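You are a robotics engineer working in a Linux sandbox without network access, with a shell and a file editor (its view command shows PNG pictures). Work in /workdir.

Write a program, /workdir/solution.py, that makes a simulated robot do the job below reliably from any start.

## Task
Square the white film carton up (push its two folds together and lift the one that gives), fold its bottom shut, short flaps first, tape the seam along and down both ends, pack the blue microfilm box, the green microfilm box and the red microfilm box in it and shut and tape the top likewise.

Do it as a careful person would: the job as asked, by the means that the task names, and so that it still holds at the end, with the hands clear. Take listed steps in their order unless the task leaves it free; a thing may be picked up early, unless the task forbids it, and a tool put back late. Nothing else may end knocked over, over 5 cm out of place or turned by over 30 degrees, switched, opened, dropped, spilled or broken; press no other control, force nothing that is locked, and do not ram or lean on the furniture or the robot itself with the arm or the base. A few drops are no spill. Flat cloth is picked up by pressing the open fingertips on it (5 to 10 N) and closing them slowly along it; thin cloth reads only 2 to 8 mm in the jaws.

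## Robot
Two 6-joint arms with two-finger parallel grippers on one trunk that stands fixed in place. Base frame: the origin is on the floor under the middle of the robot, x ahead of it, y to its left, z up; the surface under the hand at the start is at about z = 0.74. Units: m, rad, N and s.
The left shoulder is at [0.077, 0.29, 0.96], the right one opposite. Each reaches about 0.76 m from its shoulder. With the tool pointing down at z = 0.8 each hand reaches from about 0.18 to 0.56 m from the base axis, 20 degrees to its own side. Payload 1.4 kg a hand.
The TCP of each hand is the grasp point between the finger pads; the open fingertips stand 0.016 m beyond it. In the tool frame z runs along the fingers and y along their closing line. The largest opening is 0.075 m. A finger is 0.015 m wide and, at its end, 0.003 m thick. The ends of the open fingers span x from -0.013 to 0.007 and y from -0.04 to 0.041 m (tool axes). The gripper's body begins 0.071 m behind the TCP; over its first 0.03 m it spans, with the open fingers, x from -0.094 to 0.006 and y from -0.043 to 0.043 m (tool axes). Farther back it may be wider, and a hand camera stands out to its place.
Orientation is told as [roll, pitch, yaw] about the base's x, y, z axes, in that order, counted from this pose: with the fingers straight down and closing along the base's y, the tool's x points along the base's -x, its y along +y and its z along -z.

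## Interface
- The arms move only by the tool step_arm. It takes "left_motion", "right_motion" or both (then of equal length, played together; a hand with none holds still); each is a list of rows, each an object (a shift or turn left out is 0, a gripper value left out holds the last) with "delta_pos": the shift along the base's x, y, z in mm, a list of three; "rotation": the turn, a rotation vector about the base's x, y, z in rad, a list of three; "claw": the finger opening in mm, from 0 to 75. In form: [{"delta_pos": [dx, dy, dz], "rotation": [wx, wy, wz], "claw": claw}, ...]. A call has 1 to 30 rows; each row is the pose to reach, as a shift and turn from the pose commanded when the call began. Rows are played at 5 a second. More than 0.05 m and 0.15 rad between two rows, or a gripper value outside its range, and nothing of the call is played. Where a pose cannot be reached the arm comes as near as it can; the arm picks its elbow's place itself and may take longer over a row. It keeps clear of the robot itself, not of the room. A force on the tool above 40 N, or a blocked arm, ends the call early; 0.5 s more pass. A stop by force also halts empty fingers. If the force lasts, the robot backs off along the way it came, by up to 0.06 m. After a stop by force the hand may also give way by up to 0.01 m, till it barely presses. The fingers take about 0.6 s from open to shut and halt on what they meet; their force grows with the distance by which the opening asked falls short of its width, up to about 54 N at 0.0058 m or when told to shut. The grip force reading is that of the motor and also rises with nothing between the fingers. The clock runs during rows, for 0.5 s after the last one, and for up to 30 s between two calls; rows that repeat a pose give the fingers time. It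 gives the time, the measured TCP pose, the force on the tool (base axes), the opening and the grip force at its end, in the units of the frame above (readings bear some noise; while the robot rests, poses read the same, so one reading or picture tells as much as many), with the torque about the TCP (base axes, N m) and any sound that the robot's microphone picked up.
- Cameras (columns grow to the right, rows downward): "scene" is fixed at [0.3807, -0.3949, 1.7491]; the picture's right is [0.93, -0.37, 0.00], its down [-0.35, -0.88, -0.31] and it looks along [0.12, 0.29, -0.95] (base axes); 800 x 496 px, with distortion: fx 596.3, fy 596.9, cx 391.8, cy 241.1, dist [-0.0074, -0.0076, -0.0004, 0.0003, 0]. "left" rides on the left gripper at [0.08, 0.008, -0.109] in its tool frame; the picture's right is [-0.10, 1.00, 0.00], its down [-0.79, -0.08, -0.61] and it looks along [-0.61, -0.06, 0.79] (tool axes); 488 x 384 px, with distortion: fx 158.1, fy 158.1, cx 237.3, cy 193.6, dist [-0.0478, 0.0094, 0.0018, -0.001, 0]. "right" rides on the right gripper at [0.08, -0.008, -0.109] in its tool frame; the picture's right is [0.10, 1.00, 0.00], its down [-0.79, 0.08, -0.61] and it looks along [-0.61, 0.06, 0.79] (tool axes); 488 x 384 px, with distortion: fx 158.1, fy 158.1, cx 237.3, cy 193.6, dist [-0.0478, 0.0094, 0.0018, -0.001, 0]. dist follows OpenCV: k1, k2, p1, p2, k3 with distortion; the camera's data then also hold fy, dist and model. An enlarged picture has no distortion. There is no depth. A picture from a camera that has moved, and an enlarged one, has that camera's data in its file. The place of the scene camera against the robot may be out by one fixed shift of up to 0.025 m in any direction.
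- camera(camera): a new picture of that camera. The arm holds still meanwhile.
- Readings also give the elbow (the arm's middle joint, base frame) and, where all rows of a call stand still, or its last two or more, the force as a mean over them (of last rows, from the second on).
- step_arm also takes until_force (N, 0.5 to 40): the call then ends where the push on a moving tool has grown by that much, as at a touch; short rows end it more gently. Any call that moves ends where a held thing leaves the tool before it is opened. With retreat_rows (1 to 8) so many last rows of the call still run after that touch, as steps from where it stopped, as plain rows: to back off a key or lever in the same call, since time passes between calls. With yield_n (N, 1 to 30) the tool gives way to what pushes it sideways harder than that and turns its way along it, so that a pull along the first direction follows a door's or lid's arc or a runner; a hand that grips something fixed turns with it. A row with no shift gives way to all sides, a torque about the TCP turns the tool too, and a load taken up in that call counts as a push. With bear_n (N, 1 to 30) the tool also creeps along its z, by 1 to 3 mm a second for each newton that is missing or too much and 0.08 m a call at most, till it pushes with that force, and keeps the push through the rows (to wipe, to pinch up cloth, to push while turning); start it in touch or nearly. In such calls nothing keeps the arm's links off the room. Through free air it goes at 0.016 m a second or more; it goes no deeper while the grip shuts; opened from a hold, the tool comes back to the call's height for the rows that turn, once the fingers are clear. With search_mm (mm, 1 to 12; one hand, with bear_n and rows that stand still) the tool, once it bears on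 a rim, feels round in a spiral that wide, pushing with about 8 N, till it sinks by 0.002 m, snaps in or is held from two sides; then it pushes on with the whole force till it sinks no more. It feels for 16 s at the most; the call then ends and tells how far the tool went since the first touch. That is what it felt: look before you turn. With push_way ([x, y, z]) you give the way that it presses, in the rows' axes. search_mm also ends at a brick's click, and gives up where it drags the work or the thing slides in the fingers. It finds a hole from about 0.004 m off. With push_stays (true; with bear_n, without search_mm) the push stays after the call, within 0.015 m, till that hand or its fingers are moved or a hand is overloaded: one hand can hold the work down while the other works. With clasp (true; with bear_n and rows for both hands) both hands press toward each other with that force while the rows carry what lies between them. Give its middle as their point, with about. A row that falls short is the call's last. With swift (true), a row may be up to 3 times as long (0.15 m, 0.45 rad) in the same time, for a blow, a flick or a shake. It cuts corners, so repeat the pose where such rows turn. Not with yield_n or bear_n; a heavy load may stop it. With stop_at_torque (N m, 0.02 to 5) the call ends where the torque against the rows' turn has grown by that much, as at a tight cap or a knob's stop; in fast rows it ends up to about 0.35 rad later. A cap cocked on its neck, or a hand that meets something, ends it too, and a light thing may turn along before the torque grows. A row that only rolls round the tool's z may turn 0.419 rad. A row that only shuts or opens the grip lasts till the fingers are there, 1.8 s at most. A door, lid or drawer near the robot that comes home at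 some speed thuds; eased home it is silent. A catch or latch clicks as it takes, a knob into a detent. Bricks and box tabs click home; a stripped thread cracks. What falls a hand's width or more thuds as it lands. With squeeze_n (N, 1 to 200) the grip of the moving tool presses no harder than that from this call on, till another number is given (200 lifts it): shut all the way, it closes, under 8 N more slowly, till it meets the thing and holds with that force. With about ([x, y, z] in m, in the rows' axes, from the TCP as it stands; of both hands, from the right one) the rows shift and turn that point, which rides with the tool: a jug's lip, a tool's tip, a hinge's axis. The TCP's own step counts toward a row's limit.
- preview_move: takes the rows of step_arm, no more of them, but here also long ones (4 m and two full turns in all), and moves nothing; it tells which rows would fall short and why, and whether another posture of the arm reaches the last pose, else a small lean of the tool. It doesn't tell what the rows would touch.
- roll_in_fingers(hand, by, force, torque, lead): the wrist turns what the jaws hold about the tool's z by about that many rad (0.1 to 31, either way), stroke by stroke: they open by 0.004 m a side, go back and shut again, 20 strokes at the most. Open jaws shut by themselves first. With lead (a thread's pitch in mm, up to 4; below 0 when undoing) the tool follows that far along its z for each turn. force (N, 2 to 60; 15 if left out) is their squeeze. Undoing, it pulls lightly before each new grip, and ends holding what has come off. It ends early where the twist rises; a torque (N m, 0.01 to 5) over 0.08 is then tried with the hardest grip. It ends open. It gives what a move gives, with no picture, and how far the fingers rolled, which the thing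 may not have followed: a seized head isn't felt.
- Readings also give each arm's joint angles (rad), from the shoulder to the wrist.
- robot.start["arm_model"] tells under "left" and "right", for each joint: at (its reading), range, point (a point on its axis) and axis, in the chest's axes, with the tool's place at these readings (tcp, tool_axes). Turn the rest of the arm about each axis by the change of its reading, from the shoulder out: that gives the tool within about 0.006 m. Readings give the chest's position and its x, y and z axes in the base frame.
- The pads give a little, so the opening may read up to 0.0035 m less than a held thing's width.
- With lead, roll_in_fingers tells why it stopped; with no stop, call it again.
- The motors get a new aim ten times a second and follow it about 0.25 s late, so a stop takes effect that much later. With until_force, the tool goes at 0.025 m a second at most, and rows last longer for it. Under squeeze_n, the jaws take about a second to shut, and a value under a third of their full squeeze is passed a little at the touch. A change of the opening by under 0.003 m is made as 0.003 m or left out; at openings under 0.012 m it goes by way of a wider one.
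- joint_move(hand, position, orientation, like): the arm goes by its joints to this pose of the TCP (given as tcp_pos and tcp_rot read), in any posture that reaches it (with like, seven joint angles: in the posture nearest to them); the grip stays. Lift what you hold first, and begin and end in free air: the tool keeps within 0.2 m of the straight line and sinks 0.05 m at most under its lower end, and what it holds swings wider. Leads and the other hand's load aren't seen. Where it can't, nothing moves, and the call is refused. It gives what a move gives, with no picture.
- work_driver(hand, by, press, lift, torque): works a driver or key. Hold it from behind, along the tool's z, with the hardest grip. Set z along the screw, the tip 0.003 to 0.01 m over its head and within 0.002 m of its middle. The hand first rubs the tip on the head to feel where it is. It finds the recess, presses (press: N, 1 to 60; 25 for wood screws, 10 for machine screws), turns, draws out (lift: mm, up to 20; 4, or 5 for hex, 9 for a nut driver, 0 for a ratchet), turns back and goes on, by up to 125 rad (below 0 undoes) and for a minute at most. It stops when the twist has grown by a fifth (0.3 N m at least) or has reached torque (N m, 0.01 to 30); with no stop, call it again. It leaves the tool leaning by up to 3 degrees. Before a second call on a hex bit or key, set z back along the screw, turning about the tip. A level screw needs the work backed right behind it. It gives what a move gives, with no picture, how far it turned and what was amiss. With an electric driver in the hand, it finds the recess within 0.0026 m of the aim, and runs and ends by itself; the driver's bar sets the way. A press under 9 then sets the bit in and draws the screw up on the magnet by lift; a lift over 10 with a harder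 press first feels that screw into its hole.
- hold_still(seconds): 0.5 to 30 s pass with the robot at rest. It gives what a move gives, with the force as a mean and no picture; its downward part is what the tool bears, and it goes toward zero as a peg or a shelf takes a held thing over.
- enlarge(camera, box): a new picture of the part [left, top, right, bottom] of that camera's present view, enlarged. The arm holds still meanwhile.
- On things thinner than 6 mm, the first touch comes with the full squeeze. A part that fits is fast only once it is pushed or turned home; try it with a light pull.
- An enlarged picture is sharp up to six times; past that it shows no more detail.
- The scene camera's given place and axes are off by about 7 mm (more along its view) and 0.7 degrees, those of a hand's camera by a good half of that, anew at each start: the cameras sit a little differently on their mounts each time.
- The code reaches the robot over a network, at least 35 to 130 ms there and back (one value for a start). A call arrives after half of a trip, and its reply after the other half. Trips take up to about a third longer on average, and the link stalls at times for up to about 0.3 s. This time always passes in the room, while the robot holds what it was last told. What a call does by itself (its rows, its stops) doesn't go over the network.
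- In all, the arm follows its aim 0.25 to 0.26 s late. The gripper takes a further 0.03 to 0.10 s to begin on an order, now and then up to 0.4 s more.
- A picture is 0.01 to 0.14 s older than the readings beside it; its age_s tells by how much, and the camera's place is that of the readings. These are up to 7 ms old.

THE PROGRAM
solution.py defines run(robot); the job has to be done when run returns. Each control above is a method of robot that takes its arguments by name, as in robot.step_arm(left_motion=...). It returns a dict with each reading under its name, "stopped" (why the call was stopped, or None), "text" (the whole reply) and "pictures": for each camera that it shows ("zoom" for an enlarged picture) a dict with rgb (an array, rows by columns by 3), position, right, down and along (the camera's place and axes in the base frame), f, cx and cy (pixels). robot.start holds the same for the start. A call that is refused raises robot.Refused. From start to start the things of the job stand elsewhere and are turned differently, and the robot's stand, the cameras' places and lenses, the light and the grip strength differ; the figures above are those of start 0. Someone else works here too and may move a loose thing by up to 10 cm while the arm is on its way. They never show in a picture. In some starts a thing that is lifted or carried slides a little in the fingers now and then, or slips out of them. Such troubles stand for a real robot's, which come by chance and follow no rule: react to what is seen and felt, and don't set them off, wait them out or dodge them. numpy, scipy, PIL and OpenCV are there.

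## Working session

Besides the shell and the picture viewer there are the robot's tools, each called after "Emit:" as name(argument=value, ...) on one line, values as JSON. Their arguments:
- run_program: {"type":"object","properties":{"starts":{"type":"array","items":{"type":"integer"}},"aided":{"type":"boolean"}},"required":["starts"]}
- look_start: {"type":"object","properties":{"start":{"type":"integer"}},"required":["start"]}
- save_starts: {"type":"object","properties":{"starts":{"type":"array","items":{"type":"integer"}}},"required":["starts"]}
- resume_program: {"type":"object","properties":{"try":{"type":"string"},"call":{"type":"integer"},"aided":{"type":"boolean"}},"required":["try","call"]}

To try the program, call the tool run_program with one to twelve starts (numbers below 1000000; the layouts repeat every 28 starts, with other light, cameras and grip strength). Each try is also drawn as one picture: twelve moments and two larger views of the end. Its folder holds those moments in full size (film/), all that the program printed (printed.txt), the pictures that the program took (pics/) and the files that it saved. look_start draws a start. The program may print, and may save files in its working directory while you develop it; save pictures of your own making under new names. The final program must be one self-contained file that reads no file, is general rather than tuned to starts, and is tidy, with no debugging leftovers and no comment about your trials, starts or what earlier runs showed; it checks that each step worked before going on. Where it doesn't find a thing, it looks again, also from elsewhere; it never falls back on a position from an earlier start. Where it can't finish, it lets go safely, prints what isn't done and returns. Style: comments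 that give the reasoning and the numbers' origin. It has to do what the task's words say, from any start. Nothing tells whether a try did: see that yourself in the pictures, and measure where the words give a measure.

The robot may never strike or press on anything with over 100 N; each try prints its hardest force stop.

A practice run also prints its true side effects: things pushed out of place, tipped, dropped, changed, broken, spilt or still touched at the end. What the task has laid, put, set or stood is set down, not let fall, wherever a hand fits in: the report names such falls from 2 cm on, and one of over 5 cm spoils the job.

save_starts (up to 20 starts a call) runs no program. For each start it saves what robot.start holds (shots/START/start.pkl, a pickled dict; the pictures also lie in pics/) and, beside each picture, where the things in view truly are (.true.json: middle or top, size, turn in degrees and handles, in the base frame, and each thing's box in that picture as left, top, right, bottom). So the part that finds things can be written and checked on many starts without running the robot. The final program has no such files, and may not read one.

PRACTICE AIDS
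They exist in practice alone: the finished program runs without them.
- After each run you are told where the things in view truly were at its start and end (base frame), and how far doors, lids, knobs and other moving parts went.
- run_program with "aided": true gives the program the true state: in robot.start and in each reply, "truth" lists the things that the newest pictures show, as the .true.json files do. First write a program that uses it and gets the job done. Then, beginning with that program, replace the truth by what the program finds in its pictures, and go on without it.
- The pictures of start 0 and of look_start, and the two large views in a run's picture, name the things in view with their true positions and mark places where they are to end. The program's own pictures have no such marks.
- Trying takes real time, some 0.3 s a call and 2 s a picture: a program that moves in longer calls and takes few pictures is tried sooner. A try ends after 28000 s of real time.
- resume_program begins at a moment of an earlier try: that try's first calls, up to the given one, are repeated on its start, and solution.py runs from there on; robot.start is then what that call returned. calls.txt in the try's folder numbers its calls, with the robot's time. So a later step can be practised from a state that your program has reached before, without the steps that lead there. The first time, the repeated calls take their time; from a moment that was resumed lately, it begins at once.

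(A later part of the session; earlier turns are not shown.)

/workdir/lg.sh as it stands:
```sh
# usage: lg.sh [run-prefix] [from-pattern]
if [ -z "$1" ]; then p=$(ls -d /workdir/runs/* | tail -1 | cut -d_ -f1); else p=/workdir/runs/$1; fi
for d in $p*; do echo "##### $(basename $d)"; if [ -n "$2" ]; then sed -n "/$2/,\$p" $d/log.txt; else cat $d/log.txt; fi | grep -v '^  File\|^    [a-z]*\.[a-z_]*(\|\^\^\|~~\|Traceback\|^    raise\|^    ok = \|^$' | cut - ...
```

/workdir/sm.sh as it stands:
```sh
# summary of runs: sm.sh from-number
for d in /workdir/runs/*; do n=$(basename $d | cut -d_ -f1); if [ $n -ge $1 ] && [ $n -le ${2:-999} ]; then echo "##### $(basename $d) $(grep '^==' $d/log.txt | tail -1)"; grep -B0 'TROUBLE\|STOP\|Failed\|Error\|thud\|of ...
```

```bash
cd /workdir; sed -i 's/thud\\|reach/thud\\|of reach/' sm.sh; sh lg.sh 085_start1 | grep -v roller | cut -c1-190 | head -70
```

```text
##### 085_start1
== 0 finding the things t=0 cpu=0
    carton [ 0.512 -0.165  0.041] 2.0 False 0.96 0.01
    C [0.516, -0.161, 0.742] yaw -87.0 tilt 0 | b [0.51, 0.204, 0.789] 26 | g [0.625, 0.081, 0.789] 37 | r [0.638, 0.27, 0.789] 75 | G [0.592, -0.545, 0.769] 21
== 1 moving the tape gun aside t=48 cpu=2
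    take gun [ 0.613 -0.525  0.465] [ 0.599 -0.561  0.393]
    take gun [ 0.599 -0.561  0.393] [ 0.598 -0.557  0.403]
    width 0.0218
    C [0.516, -0.161, 0.742] yaw -87.0 tilt 0 | b [0.51, 0.204, 0.789] 26 | g [0.625, 0.081, 0.789] 37 | r [0.638, 0.27, 0.789] 75 | G [0.412, -0.662, 0.769] 28
== 2 moving the boxes aside t=70 cpu=3
    take red [0.633 0.268 1.321] False
    take red [0.634 0.268 1.291] [0.652 0.273 1.344]
      85.4 left hand out of reach, approached as far as the arm can: row 2 (row 2: the arm can't take that pose from this posture; short by 0.01 m and 0.017 rad)
    TROUBLE moving the boxes aside a move was cut short: out of reach
    carton [ 0.512 -0.165  0.041] 2.0 False 1.0 0.0
    take red [0.645 0.271 1.323] [0.646 0.275 1.294]
    width 0.04
    take blue [0.505 0.203 0.434] [0.516 0.202 0.504]
    width 0.0398
    take green [0.621 0.08  0.647] [0.624 0.083 0.691]
    width 0.0396
    C [0.516, -0.161, 0.742] yaw -87.0 tilt 0 | b [0.45, 0.359, 0.789] 86 | g [0.542, 0.355, 0.789] 88 | r [0.36, 0.342, 0.789] 84 | G [0.412, -0.662, 0.769] 28
== 3 pulling the flat carton into reach t=161 cpu=8
    carton [ 0.513 -0.164  0.051] 2.0 False 1.0 0.0
    C [0.516, -0.161, 0.742] yaw -87.0 tilt 0 | b [0.45, 0.359, 0.789] 86 | g [0.542, 0.355, 0.789] 88 | r [0.36, 0.342, 0.789] 84 | G [0.412, -0.662, 0.769] 28
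== 4 squaring the carton t=168 cpu=9
    check 0.002 0.005 33
    levels 0.0008435842993430465 0.004055909491938237
    carton [ 0.511 -0.144  0.051] 2.0 False 1.0 0.0
    TROUBLE squaring the carton the carton has not stayed square
    carton [ 0.511 -0.144  0.051] 2.0 False 1.0 0.0
    check 0.002 0.0 24
    levels 0.002118652598424352 0.003452526102779463
    carton [ 0.529 -0.136  0.051] 90 False 0.93 0.0
    C [0.533, -0.133, 0.742] yaw -87.0 tilt 0 lew=88 | b [0.45, 0.359, 0.789] 86 | g [0.542, 0.355, 0.789] 88 | r [0.36, 0.342, 0.789] 84 | G [0.412, -0.662, 0.769] 28
== 5 standing it bottom up t=310 cpu=12
    check 0.001 0.0 36
    flap 0.0031
    carton [ 0.46  -0.16   0.072] 90.0 True 0.72 0.07
    C [0.376, -0.148, 0.884] yaw -87.0 tilt 90 lew=83 | b [0.45, 0.359, 0.789] 86 | g [0.542, 0.355, 0.789] 88 | r [0.36, 0.342, 0.789] 84 | G [0.412, -0.662, 0.769] 28
== 6 lining it up t=346 cpu=13
    C [0.376, -0.148, 0.884] yaw -87.0 tilt 90 lew=83 | b [0.45, 0.359, 0.789] 86 | g [0.542, 0.355, 0.789] 88 | r [0.36, 0.342, 0.789] 84 | G [0.412, -0.662, 0.769] 28
== 7 folding the bottom shut t=346 cpu=13
    check 0.001 0.01 59
    carton [ 0.458 -0.165  0.077] 90.0 True 0.68 0.06
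    check 0.0 0.0 0
    carton [ 0.462 -0.166  0.077] 90.0 True 0.81 0.0
    check 0.001 0.005 12
    flap 0.0029
    anchor [ 0.045 -0.062  0.007]
    flap 0.0029
    holder [0.001 0.091 0.009]
    carton [ 0.463 -0.168  0.057] 90.0 True 0.41 0.0
    holder [-0.003  0.096  0.009]
    C [0.381, -0.167, 0.884] yaw -88.0 tilt 90 bab=90 bat=5 frb=90 leb=90 lew=90 rib=90 | b [0.45, 0.359, 0.789] 86 | g [0.542, 0.355, 0.789] 88 | r [0.36, 0.342, 0.789] 84 | G [0.412, -0.66
== 8 taping the bottom t=486 cpu=16
    take gun [ 0.409 -0.67   0.524] [ 0.405 -0.66   0.615]
    width 0.0218
    check 0.0 0.0 0
    felt 
    carton [ 0.428 -0.088 -0.403] 90.0 True 0.7 0.03
    take gun [ 0.405 -0.661  0.606] [ 0.418 -0.657  0.708]
    width 0.0218
    check 0.002 0.0 17
    felt 
    felt 
    carton [ 0.444 -0.057 -0.403] 90.0 True 0.76 0.02
    take gun [ 0.417 -0.657  0.698] [ 0.419 -0.656  0.668]
    width 0.0218
    check 0.0 0.0 0
```

```bash
cd /workdir && sh lg.sh 085_start2 "== 4" | cut -c1-170 | head -30;  sh lg.sh 085_start5 "== 4" | cut -c1-170 | head -30; sh lg.sh 085_start6 "== 4" | cut -c1-170 | head -40
```

```text
##### 085_start2
== 4 squaring the carton t=174 cpu=6
    check 0.0 0.0 0
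    levels 0.010385559681791433 -0.0003732006232378682
    carton [ 0.466 -0.133  0.02 ] 80 False 0.95 0.0
    C [0.468, -0.16, 0.742] yaw -89.0 tilt 0 lew=90 | b [0.408, 0.33, 0.789] 92 | g [0.494, 0.33, 0.789] 91 | r [0.33, 0.327, 0.789] -89 | G [0.368, -0.674, 0.769] 28
== 5 standing it bottom up t=243 cpu=8
    check 0.0 0.0 0
    flap 0.0003
    TROUBLE standing it bottom up a flap is not between the fingers
    carton [ 0.501 -0.137 -0.04 ] 80 False 0.83 0.0
    check 0.002 0.0 12
    flap 0.0
    TROUBLE standing it bottom up a flap is not between the fingers
    carton [ 0.533 -0.145 -0.06 ] 80 False 0.75 0.0
    check 0.0 0.0 0
    flap 0.0
    TROUBLE standing it bottom up a flap is not between the fingers
    carton [ 0.558 -0.153 -0.04 ] 80 False 0.68 0.0
    C [0.559, -0.171, 0.742] yaw -94.0 tilt 0 lew=85 | b [0.408, 0.33, 0.789] 92 | g [0.494, 0.33, 0.789] 91 | r [0.33, 0.327, 0.789] -89 | G [0.368, -0.674, 0.769] 28
##### 085_start5
== 4 squaring the carton t=168 cpu=7
    check 0.005 0.01 207
    levels 0.008480368528663839 -0.0006706524093557098
    carton [ 0.463 -0.181  0.02 ] 100 False 0.87 0.02
    C [0.472, -0.165, 0.742] yaw -89.0 tilt 0 lew=92 | b [0.451, 0.353, 0.789] 89 | g [0.368, 0.35, 0.789] -90 | r [0.287, 0.344, 0.789] -90 | G [0.365, -0.667, 0.769] 29
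== 5 standing it bottom up t=236 cpu=9
    check 0.0 0.0 0
    flap 0.0036
    carton [ 0.43  -0.158  0.012] 90.0 True 0.58 0.22
    C [0.344, -0.16, 0.884] yaw -90.0 tilt 90 lew=89 | b [0.451, 0.353, 0.789] 89 | g [0.368, 0.35, 0.789] -90 | r [0.287, 0.344, 0.789] -90 | G [0.365, -0.667, 0.769] 29
== 6 lining it up t=269 cpu=10
    C [0.344, -0.16, 0.884] yaw -90.0 tilt 90 lew=89 | b [0.451, 0.353, 0.789] 89 | g [0.368, 0.35, 0.789] -90 | r [0.287, 0.344, 0.789] -90 | G [0.365, -0.667, 0.769] 29
== 7 folding the bottom shut t=269 cpu=10
    check 0.009 0.0 552
    carton [ 0.43  -0.158  0.012] 90.0 True 0.55 0.28
    carton [ 0.43  -0.158  0.012] 90.0 True 0.55 0.28
    TROUBLE folding the bottom shut the carton is not seen as it should be
    carton [ 0.43  -0.158  0.012] 90.0 True 0.54 0.28
    carton [ 0.43  -0.158  0.012] 90.0 True 0.55 0.28
<run_path>.Failed: the carton is not seen as it should be
    C [0.343, -0.156, 0.884] yaw -90.0 tilt 90 leb=28 lew=88 rib=26 | b [0.451, 0.353, 0.789] 89 | g [0.368, 0.35, 0.789] -90 | r [0.287, 0.344, 0.789] -90 | G [0.365, -0
##### 085_start6
== 4 squaring the carton t=168 cpu=6
    check 0.004 0.0 48
    levels 0.004806414667959934 0.000618425951246393
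    carton [ 0.473 -0.186 -0.02 ] 100 False 0.99 0.0
    C [0.49, -0.115, 0.742] yaw -90.0 tilt 0 lew=91 | b [0.422, 0.353, 0.789] 91 | g [0.343, 0.356, 0.789] 92 | r [0.509, 0.355, 0.789] 98 | G [0.373, -0.67, 0.769] 29
== 5 standing it bottom up t=237 cpu=8
    check 0.0 0.0 0
    flap 0.0034
    carton [ 0.425 -0.158  0.032] 90.0 True 0.6 0.03
    C [0.338, -0.16, 0.884] yaw -88.0 tilt 90 lew=89 | b [0.422, 0.353, 0.789] 91 | g [0.343, 0.356, 0.789] 92 | r [0.509, 0.355, 0.789] 98 | G [0.373, -0.67, 0.769] 29
== 6 lining it up t=271 cpu=9
    C [0.338, -0.16, 0.884] yaw -88.0 tilt 90 lew=89 | b [0.422, 0.353, 0.789] 91 | g [0.343, 0.356, 0.789] 92 | r [0.509, 0.355, 0.789] 98 | G [0.373, -0.67, 0.769] 29
== 7 folding the bottom shut t=271 cpu=9
    check 0.003 0.02 151
    carton [ 0.425 -0.16   0.052] 90.0 True 0.65 0.02
    check 0.0 0.0 0
    carton [ 0.427 -0.158  0.032] 90.0 True 0.7 0.11
    check 0.002 0.005 62
    flap 0.0031
    anchor [ 0.042 -0.068 -0.001]
    flap 0.0
    TROUBLE folding the bottom shut a flap is not between the fingers
    carton [ 0.322 -0.172 -0.168] 90.0 True 0.39 0.0
    check 0.0 0.0 0
    carton [ 0.316 -0.17  -0.168] 90.0 True 0.35 0.17
    check 0.004 0.005 53
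    flap 0.0
    TROUBLE folding the bottom shut a flap is not between the fingers
    carton [ 0.315 -0.183 -0.178] 90.0 True 0.35 0.17
    check 0.001 0.0 10
    carton [ 0.315 -0.183 -0.178] 90.0 True 0.35 0.18
    check 0.003 0.0 39
    flap 0.0
    TROUBLE folding the bottom shut a flap is not between the fingers
    carton [ 0.318 -0.183 -0.183] 90.0 True 0.36 0.18
    C [0.246, -0.164, 0.878] yaw -101.0 tilt 88 bab=35 leb=84 lew=88 rib=88 | b [0.422, 0.353, 0.789] 91 | g [0.343, 0.356, 0.789] 92 | r [0.509, 0.355, 0.789] 98 | G [0.
```

```bash
cd /workdir && wc -l p/*.py && cat p/60_job.py
```

```text
   97 p/00_geo.py
  170 p/10_arm.py
  160 p/20_hands.py
  189 p/30_things.py
  215 p/35_view.py
  251 p/40_eyes.py
  113 p/50_carry.py
   88 p/55_tape.py
  497 p/60_job.py
 1780 total


# ---------------------------------------------------------------- the job

BENCH_Y = -0.16         # the carton is taped here, where the right hand can lead the gun round both ends
PACK_Y = 0.09           # and packed here, where the left hand reaches straight down into all of it
SLOTS = (-0.062, 0, 0.062)     # along the carton: room for a finger between boxes, and for the gripper at the ends
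CARTON_WEIGHT = 1.2
CLEAR_Y = 0.27          # while it is squared, the carton leans out to y = 0.245


class Job(Carrier):
    def __init__(self, robot):
        super().__init__(robot)
        self.gun_home = None
        self.packed = []

    def flat_place(self):
        """Flat, the carton is 0.286 m deep; that fits between the table's edge and the leaflet."""
        return flat_pose(max(0.445, self.front + 0.15), BENCH_Y, 0, TABLE)

    def standing_place(self):
        """A turn of 3 degrees keeps both arms away from their joints' stops while folding and taping."""
        return flat_pose(max(0.43, self.front + 0.1), BENCH_Y, rad(3), TABLE)

    def packing_place(self):
        return flat_pose(max(0.39, self.front + 0.1), PACK_Y, 0, TABLE)

    def gun_places(self):
        """Out of the right arm's way, and turned so that it can be taken for taping."""
        room = self.room(["gun", "table", "stand"])
        places = [flat_pose(max(0.36, self.front + 0.06), y, rad(yaw), TABLE + GUN_HALF[2])
                  for y in (-0.67, -0.65, -0.63) for yaw in (30, 40)]
        return [T for T in places if self.free_at("gun", T, room, 0.015)]

    def survey(self):
        self.calibrate()
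        view = self.view()
        self.read_table(view)
        seen = {colour: spot(view, colour) for colour in COLOURS}
        self.loose = {colour: T for colour, T in seen.items() if T is not None}
        self.find_carton()
        for name in KINDS:
            if name not in self.loose:
                self.find(name)

    def park_gun(self):
        def remember():
            if self.gun_home is None:
                self.gun_home = self.held["right"][2]

        self.shift("gun", GUN_GRIPS, self.gun_places(), remember)

    def park_boxes(self):
        """Stand the boxes where they leave room for the work, and can be taken from straight above."""
        carton = Carton(self.packing_place(), True, lower=SHUT)
        # A straight hand reaches 0.55 m out; a deep stand leaves just room for three boxes in a row.
        first = max(self.front + 0.028, 0.28)
        xs = np.arange(first, 0.551, min(0.085, (0.55 - first) / 2))
        row = [flat_pose(x, y, rad(yaw), TABLE + BOX[2]) for between_them in (0, 0.02, 0.04, 0.06)
               for y in (0.35, 0.33, 0.4, 0.45) for x in xs + between_them for yaw in (90, 270)]

        def parked(colour, T):
            later = Room({**{name: box for name, box in self.obstacles().items()
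                             if not name.startswith((colour, "carton"))}, **carton.plates()})
            corners = block(T, BOX)
            return (corners[:, 1].min() > CLEAR_Y and corners[:, 1].max() < self.left_edge + 0.01
                    and any(self.fits(colour, T, grip, later, 0.004) for grip in PACKING_GRIPS))

        for _ in range(6):
            waiting = [c for c in COLOURS if c not in self.packed and not parked(c, self.loose[c])]
            if not waiting:
                return
            plans = []
            for colour in waiting:
                room = self.room([colour, "table", "stand"])
                places = [T for T in row if self.free_at(colour, T, room, 0.03) and parked(colour, T)]
                for rank, least in enumerate((0.012, 0.003)):
                    plan = self.plan_shift(colour, self.loose[colour], BOX_GRIPS, places, self.room([colour]), least)
                    if plan:
                        plans.append((rank, -self.loose[colour][1, 3], colour, places))
                        break
            if not plans:
                raise Failed("no grip reaches the %s box" % waiting[0])
            self.shift(min(plans)[2], BOX_GRIPS, min(plans)[3])
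        raise Failed("the boxes are still in the way")

    def drag(self):
        """Slide the flat carton to the bench under a fingertip of each hand."""
        goal = self.flat_place()
        for _ in range(4):
            self.look()
            start = self.carton.place
            shift, turn = apart(start, goal)
            if shift < 0.022 and turn < rad(6):
                return

            def tip(hand, place, height, force=0.0):
                point = app(place, [-0.03, spots[hand], height])
                out = (point - self.arm[hand].point[0]) * [1, 1, 0]
                lean = np.interp(np.linalg.norm(out), [0.4, 0.56, 0.6], [0, rad(22), rad(28)])
                T = tip_pose(point, axes(unit(out) * math.sin(lean) - EZ * math.cos(lean), -out))
                return self.pushing(hand, T, -force * EZ)

            # If the left hand can't reach it yet, the right one begins alone, on the carton's middle.
            spots = {"left": 0.07, "right": -0.2}
            if math.dist(app(start, [-0.03, 0.07, 0])[:2], self.arm["left"].point[0, :2]) > 0.6:
                spots = {"right": -WIDE}
            for hand in spots:
                self.travel(hand, tip(hand, start, 0.05), 0.0)
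            self.check_carton()
            self.go(**{h: tip(h, start, 0.012) for h in spots}, step=0.01)
            self.go(**{h: tip(h, start, 0.004, 5) for h in spots}, step=0.004, rest=2)
            ends = {h: goal @ inv(start) @ self.at(h) for h in spots}
            self.go(**{h: [tip(h, between(start, goal, f), 0.004, 5) for f in np.linspace(0.1, 1, 10)] for h in spots},
                    step=0.012, rest=2)
            self.catch_up(ends)
            self.carton.place = goal
            self.go(**{h: raised(self.at(h), 0.04) for h in spots}, step=0.01)
        raise Failed("the flat carton does not follow the fingers")

    def look(self, *shapes):
        self.check_boxes(self.find_carton(*shapes))

    def square(self):
        """The left fingertip holds the lower layer by the ledge where its long flap sticks out, 4 mm
        beyond the short flap above. The right one pushes the right fold toward the left one and, as it
        gives, lifts it along its arc. A crease only keeps 90 degrees after a bend to 135 held for 25 s."""
        place = self.carton.place

        def left(x, z):
            return place @ tip_pose([x, 0, z], leaning(1, 10, 28))

        def right(point, angle=0):
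            tilt = np.interp(angle, [0, 50, 90, 170], [0.25, 0.6, 0.7, 0.4])
            pitch = np.interp(angle, [90, 130], [0.4, 0.2])        # its camera has to pass the left wrist
            return place @ tip_pose(point, rot(EX, tilt) @ rot(EY, -pitch) @ DOWN, (0, 0.003, 0.016))

        def arc(angle, r=0.155):
            way = rot(EX, -rad(angle))
            return right([0, -LONG, 0.003] + way @ [0, -r, -np.interp(angle, [0, 20], [-low, 0.004])], angle)

        self.travel("left", left(-0.11, 0.04), 0.0)
        self.travel("right", right([0, -0.303, 0.04]), 0.0)
        self.check_carton()
        # The fingertips are not quite where they are read, so both feel for their level first.
        self.go(left(-0.11, 0.022), right([0, -0.303, 0.014]), step=0.01)
        self.go(left(-0.11, 0), right([0, -0.303, -0.008]), step=0.004, rest=1)
        top = app(self.at("left"), TIP)[2] - TABLE
        low = app(self.at("right"), (0, 0.003, 0.016))[2] - TABLE
        log("    levels", top - 0.0112, low)  #D
        self.move("left", [left(-0.11, top + 0.01), left(-0.165, top + 0.01), left(-0.165, top - 0.004)], step=0.01)
        self.move("left", left(-0.134, top - 0.004), step=0.004)
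        self.go(left(-0.132, top - 0.02), right([0, -0.303, low + 0.002]), step=0.004)
        self.move("right", [arc(angle) for angle in (*range(0, 20, 2), *range(20, 136, 5))], step=0.01)
        self.wait(25)
        self.move("right", [arc(angle) for angle in range(130, 74, -5)] + [arc(65, 0.2)])
        self.move("left", [left(-0.15, top + 0.03), left(-0.19, top + 0.06)], step=0.015)
        self.carton.square = 90.0
        self.withdraw("left")
        self.look(*[replace(self.carton, square=angle) for angle in (90, 80, 100, 65, 45, 25, FLAT)])
        if abs(self.carton.square - 90) > 10:
            raise Failed("the carton has not stayed square")

    def stand_up(self, goal):
        """Raise the lying carton by its upper long flap, so that the end that faced the robot points up.
        That is mostly a roll of the wrist. Its far lower edge slides toward the robot meanwhile."""
        after = replace(self.carton, place=goal, standing=True, square=90.0)
        depth = after.middle()[2, 3] - TABLE
        start = self.carton.place @ pose([depth, -2 * WIDE * math.cos(rad(self.carton.square)), 0])

        def grip(angle, slant):
            edge = between(start, goal @ pose(-(WIDE + CARD) * EX), np.interp(angle, [10, 65], [0, 1]))
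            middle = edge @ pose(EZ * np.interp(angle, [0, 10, 70, 90], [0, 0.008, 0.008, 0]), rot(EY, rad(angle - 90)))
            # The wrist's pitch ends short of the lying flap's level, so at first it bends that a little.
            return middle @ pose([WIDE + CARD, 0, depth]) @ edge_grip(slant, np.interp(angle, [0, 45], [22, 0]))

        def way(slant):
            poses = [grip(angle, slant) for angle in range(0, 91, 5)]
            return [moved(poses[0], -0.04 * start[:3, 0])] + poses + [moved(poses[-1], [0, 0.03, 0.035])]

        poses = max(map(way, range(55, 81, 5)), key=lambda poses: min(map(self.arm["left"].slack, poses)))
        self.withdraw("right")
        self.travel("left", poses[0], 0.036, margin=0.015)
        self.check_carton()
        self.move("left", poses[1], step=0.01)
        self.grip_flaps("left")
        self.move("left", [self.pushing("left", T, CARTON_WEIGHT / 2 * EZ) for T in poses[2:-2]] + [poses[-2]],
                  step=0.012, turn=0.045, rest=2)
        self.jaws("left", 0.024)
        self.move("left", poses[-1], step=0.012)
        self.carton = after
        self.look()

    def carry_carton(self, goal):
        """Set the standing carton at goal, by its two open short flaps."""
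        weight = CARTON_WEIGHT + sum(KINDS[colour].weight for colour in self.packed)

        def grips(carton, lift=0.0):
            return [self.pushing(h, raised(carton.middle() @ flap_grip(SIDE[h]), lift),
                                 (lift > 0) * weight / 2 * EZ, (0, 0, 0)) for h in HANDS]

        for _ in range(3):
            shift, turn = apart(self.carton.place, goal)
            if shift < 0.018 and turn < rad(4):
                return
            before, after = self.carton, replace(self.carton, place=goal)
            for hand, T in zip(HANDS, grips(before)):
                self.travel(hand, backed(T, 0.055), 0.045, margin=0.015)
            self.check_carton()
            self.go(*grips(before), step=0.012)
            self.grip_flaps(*HANDS)
            self.go(*map(list, zip(grips(before, 0.01), grips(after, 0.01))), step=0.012, turn=0.05, rest=1)
            self.go(*grips(after), step=0.005, rest=1)
            self.go(claw=dict.fromkeys(HANDS, 0.03), rest=3)
            self.go(*[backed(self.aim[h], 0.055) for h in HANDS], step=0.02)
            self.carton = after
            self.look()
        raise Failed("the carton does not stay where it is set down")

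    def grip_flaps(self, *hands):
        self.go(claw=dict.fromkeys(hands, 0.0), rest=2, squeeze_n=30)
        self.wait(0.5)
        log("    flap", *[self.width(h) for h in hands])  #D
        if not all(0.0012 < self.width(h) < 0.006 for h in hands):
            raise Failed("a flap is not between the fingers")

    def push_over(self):
        """Push the taped carton to the middle of the table, with two spread fingertips on its right end."""
        def tips(place, gap):
            return place @ tip_pose([0, -LONG - CARD - gap, 0.15], leaning(-1, 40, 20))

        start = self.carton.place
        goal = flat_pose(self.standing_place()[0, 3], 0, 0, TABLE)
        self.travel("right", tips(start, 0.035), JAWS_OPEN, margin=0.018)
        self.check_carton()
        self.move("right", [tips(start, 0.004), tips(goal, 0.002)], step=0.008, rest=1)
        self.move("right", tips(goal, 0.035), step=0.015)
        self.carton.place = goal
        self.look()

    def lay_down(self):
        """Lay the carton on its far side, so that its open flaps face the robot. With those under it there
        is nothing to grip, so it is clasped between two fingertips on its end walls. They are set off its
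        centre of mass, so that it swings most of the way round when lifted; lowering it about its far
        edge does the rest."""
        carton, goal = self.carton, flat_pose(max(0.51, self.front + 0.155), 0, 0, TABLE)
        pivot = np.array([-0.068, 0, 0.15])
        span = 2 * (LONG + CARD)

        def tips(axle, turn, press=0.0, lift=0.0, back=0.0):
            # The wrists have only just the range for this slant, and less of it farther apart.
            return [self.pushing(h, axle @ pose(SIDE[h] * (span / 2 + back) * EY) @ clasp(SIDE[h], 77 - 150 * back, turn),
                                 lift * EZ - SIDE[h] * press * axle[:3, 1]) for h in HANDS]

        def carry(axles, turn, step):
            self.go(*map(list, zip(*[tips(axle, turn, 10, CARTON_WEIGHT / 2) for axle in axles])), step=step, rest=2)

        axle = carton.place @ pose(pivot)
        for hand, T in zip(HANDS, tips(axle, -30, back=0.026)):
            self.travel(hand, T, 0.0, margin=0.015)
        self.check_carton()
        self.go(*tips(axle, -30), step=0.008)
        # The fingertips are not quite where they are read, so the carton itself tells their distance.
        for _ in range(2):
            self.go(*tips(axle, -30, 10), step=0.005, rest=2)
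            left, right = (app(inv(axle) @ self.at(h), (0.005, 0, 0.016)) for h in HANDS)
            span = left[1] - right[1]
            log("    span", span, left, right, self.reply["left_ft_force"], self.reply["right_ft_force"])  #D
            if abs(span - 2 * (LONG + CARD)) > 0.022:
                raise Failed("the fingertips have not met the carton's end walls")
        arm = pivot - (WIDE + CARD) * EX
        arc = [goal @ pose(rot(EY, rad(angle)) @ arm - (WALL + FLAP) * EX) for angle in np.linspace(66, 90, 5)]
        height = np.linalg.norm(arm) + 0.016
        carry([pose(app(carton.place, [pivot[0] + 0.05, 0, height]), goal[:3, :3])], 10, 0.008)
        carry([moved(arc[0], [-0.01, 0, TABLE + height - arc[0][2, 3]])], 10, 0.012)
        self.wait(1)
        self.view()  #D
        carry(arc, 10, 0.008)
        self.go(*tips(arc[-1], 10, back=0.004), step=0.006)
        self.go(*tips(arc[-1], 0, back=0.026), step=0.012)
        self.carton = Carton(goal, upper=carton.lower, lower=carton.upper)
        self.look(self.carton, replace(carton, place=goal))
        if self.carton.standing:
            raise Failed("the carton has not turned over")

    def crease(self, most):
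        """Fold both short flaps in at once, so that the pushes cancel. Held down for a while, they spring
        back only halfway. Between slippery fingertips the open tube would fold up flat again, so the pads
        do the first part; from there on the flaps themselves keep it square."""
        def tips(shape, *angles):
            return [[self.carton.top() @ shape(SIDE[h], angle) for angle in angles] for h in HANDS]

        if self.carton.upper[1] < 20:
            for hand, (T,) in zip(HANDS, tips(fork, -16)):
                self.travel(hand, backed(T, 0.06), FORK, margin=0.015)
            self.check_carton()
            self.go(*tips(fork, -16, *range(-5, 56, 5)), step=0.012)
            self.wait(8)
            self.view()  #D
            self.go(*tips(fork, *range(50, 14, -5)))
            self.go(*[backed(self.aim[h], 0.055) for h in HANDS], step=0.02)
            self.carton.upper = (0, 25, 0, 25)
            self.look()
        for hand, (T,) in zip(HANDS, tips(creaser, 0)):
            self.travel(hand, T, 0.0, margin=0.015)
        self.check_carton()
        self.go(*tips(creaser, *np.linspace(10, most, 12)))
        self.wait(12)
        self.go(*tips(creaser, *np.linspace(most, 45, 7)))
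        self.go(*[raised(T, 0.05) for T, in tips(creaser, 40)])
        self.carton.upper = (0, 52, 0, 52)

    def close(self):
        """Shut the upper flaps, the short ones first. The left hand stays on them till they are taped."""
        self.crease(108 if self.carton.lower == OPEN else 100)        # with boxes inside they go no deeper
        self.look()
        top = self.carton.top()
        self.travel("left", top @ backed(long_grip(1, 0), 0.06), 0.03, margin=0.018)
        self.travel("right", top @ presser(0.08), 0.0, margin=0.015)
        self.check_carton()
        self.move("right", top @ presser(-0.004), step=0.01, rest=1)
        self.move("left", top @ long_grip(1, 0), step=0.01)
        self.grip_flaps("left")
        # From about 40 degrees on, the far flap itself keeps the short ones down.
        self.move("left", [top @ long_grip(1, angle) for angle in range(5, 46, 5)])
        self.move("right", top @ presser(0.09), step=0.02)
        self.move("left", [top @ long_grip(1, angle) for angle in range(50, 71, 5)])
        self.carton.upper = (0, 90, 68, 90)
        self.travel("right", top @ anchor(68, 0.025), margin=0.012)
        self.move("right", self.pushing("right", top @ anchor(68), -3 * EZ), step=0.008)
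        self.jaws("left", 0.014)
        self.move("left", raised(top @ backed(long_grip(1, 68), 0.06), 0.004), step=0.012)
        self.move("right", [self.pushing("right", top @ anchor(angle), -force * EZ)
                            for angle, force in ((75, 6), (82, 8), (90, 14))], step=0.006, rest=2)
        self.carton.upper = (0, 90, 90, 90)
        log("    anchor", app(inv(top) @ self.at("right"), TIP))  #D
        # A fingertip can't fold a fresh long flap: it would shove the carton round instead.
        self.travel("left", top @ backed(long_grip(-1, 0), 0.06), 0.03, margin=0.012)
        self.move("left", top @ long_grip(-1, 0), step=0.01)
        self.grip_flaps("left")
        self.move("left", [top @ long_grip(-1, angle) for angle in range(5, 76, 5)])
        self.wait(6)
        self.view()  #D
        self.move("left", [top @ long_grip(-1, angle) for angle in range(70, 44, -5)])
        self.jaws("left", 0.016)
        self.move("left", top @ backed(long_grip(-1, 45), 0.06), step=0.012)
        self.carton.upper = (42, 90, 90, 90)
        self.view()  #D
        self.travel("left", raised(top @ holder(25), 0.03), STRADDLE, margin=0.012)
        self.move("left", top @ holder(25), step=0.012)
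        # It takes 5 N to fold the flap on at the fingertip.
        self.move("left", [self.pushing("left", top @ holder(angle), -top[:3, :3] @ on_flap(-EX, 0, angle, 0)[2] * force)
                           for angle, force in [(36, 2), *((a, 4.5) for a in range(45, 91, 5)), (90, 12)]], step=0.008, rest=2)
        log("    holder", app(inv(top) @ self.at("left"), TIP))  #D
        self.bear("left", -15 * EZ)
        self.carton.upper = SHUT
        self.move("right", raised(top @ anchor(90), 0.05), step=0.01)
        self.bear("left", -15 * EZ)
        self.find_carton(hands=["right"])
        log("    holder", app(inv(self.carton.top()) @ self.at("left"), TIP))  #D

    def tape(self):
        """Lead the gun's roller up the right end wall, along the seam and down the left end wall."""
        self.take("gun", lambda T: TAPING_GRIP)
        park, top = self.held["right"][2], self.carton.top()
        gun = Taper(self, top)
        wall, lid, side = LONG + CARD + ROLLER_R, CARD + ROLLER_R, WIDE + CARD + 0.027
        # The lid tells the height, and the far wall the seam; the side of the gun's head is 27 mm from its middle.
        above, beside = (-0.06, lid, 15), (-0.06, -0.012, 15)
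        self.travel("right", gun.tool(above, [0.05, 0, 0.035]), margin=0.02, step=0.03)
        self.check_carton()
        gun.feel(above, EZ, 0.05 * EX)
        gun.lead(*[gun.aim(point, EX, x) for point, x in (((-0.06, lid + 0.016, 15), 0.05),
                                                         ((-0.06, lid + 0.016, 15), side + 0.026), (beside, side + 0.026))])
        gun.feel(beside, EX, side * EX)
        gun.lead(gun.aim(beside, EX, side + 0.025))
        points = [(-wall, z, -20) for z in np.arange(-0.05, 0.012, 0.006)]
        self.travel("right", gun.tool(points[0], -0.04 * EY), margin=0.02, step=0.03)
        gun.feel(points[0], -EY)
        end = gun.lay(points, -EY, TAIL)
        # The flaps' cut edges would catch the roller, so it is lifted round the corners.
        points = [(y, lid, 15) for y in np.arange(-0.106, -0.05, 0.006)]
        gun.lead(gun.aim(end, -EY, 0.004), gun.aim((-wall - 0.004, lid + 0.01, -10)), gun.aim(points[0], EZ, 0.012),
                 gun.aim(points[0]))
        end = gun.lay(points, EZ, TAIL + 2)
        # The tape now holds the flaps, and the left hand gets out of the way.
        self.bear("left")
        self.move("left", raised(self.aim["left"], 0.04), step=0.01)
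        self.withdraw("left", 0.0)
        ys = [*np.arange(end[0] + 0.01, 0.07, 0.01), *np.arange(0.075, 0.14, 0.005)]
        end = gun.lay([(y, lid, np.interp(y, [-0.03, 0.07], [15, 80])) for y in ys], EZ, TAIL + SEAM)
        gun.offset[1] += end[0] - (LONG - 0.01)
        # The carton would slide away from the roller on its end wall, so the left hand comes back on the lid.
        self.travel("left", top @ steadier(0.025), margin=0.015)
        self.move("left", [top @ steadier(), self.pushing("left", top @ steadier(), -10 * EZ)], step=0.006, rest=1)
        log("    steadier", app(inv(top) @ self.at("left"), TIP))  #D
        self.bear("left", -14 * EZ)
        points = [(wall, z, 95) for z in np.arange(-0.006, -0.076, -0.008)]
        gun.lead(gun.aim((LONG - 0.01, lid + 0.012, 85)), gun.aim((wall + 0.016, lid + 0.008, 90)), gun.aim(points[0], EY, 0.016))
        gun.feel(points[0], EY, start=0.01)
        z = gun.lay(points, EY, 2 * TAIL + SEAM)[1] - 0.004
        # Tipped back, the gun brings its blade to the tape, which parts as the gun is drawn away.
        gun.lead(gun.aim((wall, z, 95), EY, 0, ROLLER_FORCE), gun.aim((wall + 0.004, z, 68), EY, 0, 4))
        gun.lead(gun.aim((wall + 0.035, z, 70)), gun.aim((wall + 0.05, z + 0.01, 72)))
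        self.view()  #D
        self.bear("left")
        self.move("left", top @ steadier(0.025), step=0.01)
        self.withdraw("left")
        self.set_down("right", park)
        self.look()

    def pack(self):
        """Stand the boxes side by side across the carton. High up the arm only reaches with a leaning
        hand, and only the carton's left end; so each box goes in there and straightens on the way down."""
        for colour, y in zip(COLOURS, SLOTS):
            if colour in self.packed:
                continue

            def choose(T):
                room = self.room([colour])
                return max(PACKING_GRIPS, key=lambda grip: self.fits(colour, T, grip, room, 0.004))

            def over(y, height):
                T = self.carton.place @ flat_pose(-0.016, y, np.pi * (grip[0, 0] > 0), 2 * CARD + BOX[2]) @ grip
                lean = np.interp(height, [0.02, 0.22], [0, rad(28)])
                return pose(T[:3, 3] + EZ * height, rot(self.carton.place[:3, 1], -lean) @ T[:3, :3])

            self.take(colour, choose)
            grip = self.held["left"][1]
            self.travel("left", over(SLOTS[-1], 0.225), margin=0.016, step=0.03)
            self.check_carton()
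            self.check_grip("left")
            way = [over(SLOTS[-1], height) for height in np.linspace(0.205, 0.025, 10)] + [over(y, 0.02)]
            self.move("left", [self.pushing("left", T) for T in way], step=0.012)
            self.move("left", self.pushing("left", over(y, -0.002)), step=0.006, rest=2)
            log("    in", app(inv(over(y, 0)), self.at("left")[:3, 3]), self.reply["left_ft_force"])  #D
            self.release("left")
            self.jaws("left", 0.052)
            self.packed.append(colour)
            self.move("left", [over(y, 0.045), over(SLOTS[-1], 0.06), over(SLOTS[-1], 0.15)], step=0.02)
            self.robot.camera(camera="left")  #D

    def return_gun(self):
        self.shift("gun", GUN_GRIPS, [self.gun_home])
        for hand in HANDS:
            self.withdraw(hand)
        self.view()  #D

    def steps(self):
        return [("finding the things", self.survey),
                ("moving the tape gun aside", self.park_gun),
                ("moving the boxes aside", self.park_boxes),
                ("pulling the flat carton into reach", self.drag),
                ("squaring the carton", self.square),
                ("standing it bottom up", lambda: self.stand_up(self.standing_place())),
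                ("lining it up", lambda: self.carry_carton(self.standing_place())),
                ("folding the bottom shut", self.close),
                ("taping the bottom", self.tape),
                ("pushing it to the middle", self.push_over),
                ("laying it on its side", self.lay_down),
                ("standing it upright", lambda: self.stand_up(self.packing_place())),
                ("lining it up", lambda: self.carry_carton(self.packing_place())),
                ("packing the boxes", self.pack),
                ("carrying it back", lambda: self.carry_carton(self.standing_place())),
                ("folding the top shut", self.close),
                ("taping the top", self.tape),
                ("putting the tape gun back", self.return_gun)]

    def let_go(self):
        """After a mishap: stop pushing, set down what is still held, and take both hands off the carton."""
        for hand in HANDS:
            self.aim[hand] = self.at(hand)
            if hand in self.held and self.width(hand) < KINDS[self.held[hand][0]].width - 0.008:
                self.release(hand)
        for hand in HANDS:
            if self.carton is not None and self.gap(hand, "carton") < 0.012:
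                if hand not in self.held:
                    self.jaws(hand, max(self.width(hand), 0.02))
                self.back_off(hand)
        for hand in list(self.held):
            self.set_down(hand, self.held[hand][2])
        for hand in HANDS:
            self.withdraw(hand)

    def attempt(self, name, step):
        for _ in range(3):
            try:
                step()
                return True
            except (Failed, self.robot.Refused) as trouble:
                print("Trouble with %s: %s." % (name, trouble))
                log("    TROUBLE", name, trouble)  #D
                self.view()  #D
            self.let_go()
            self.look()
        return False
```

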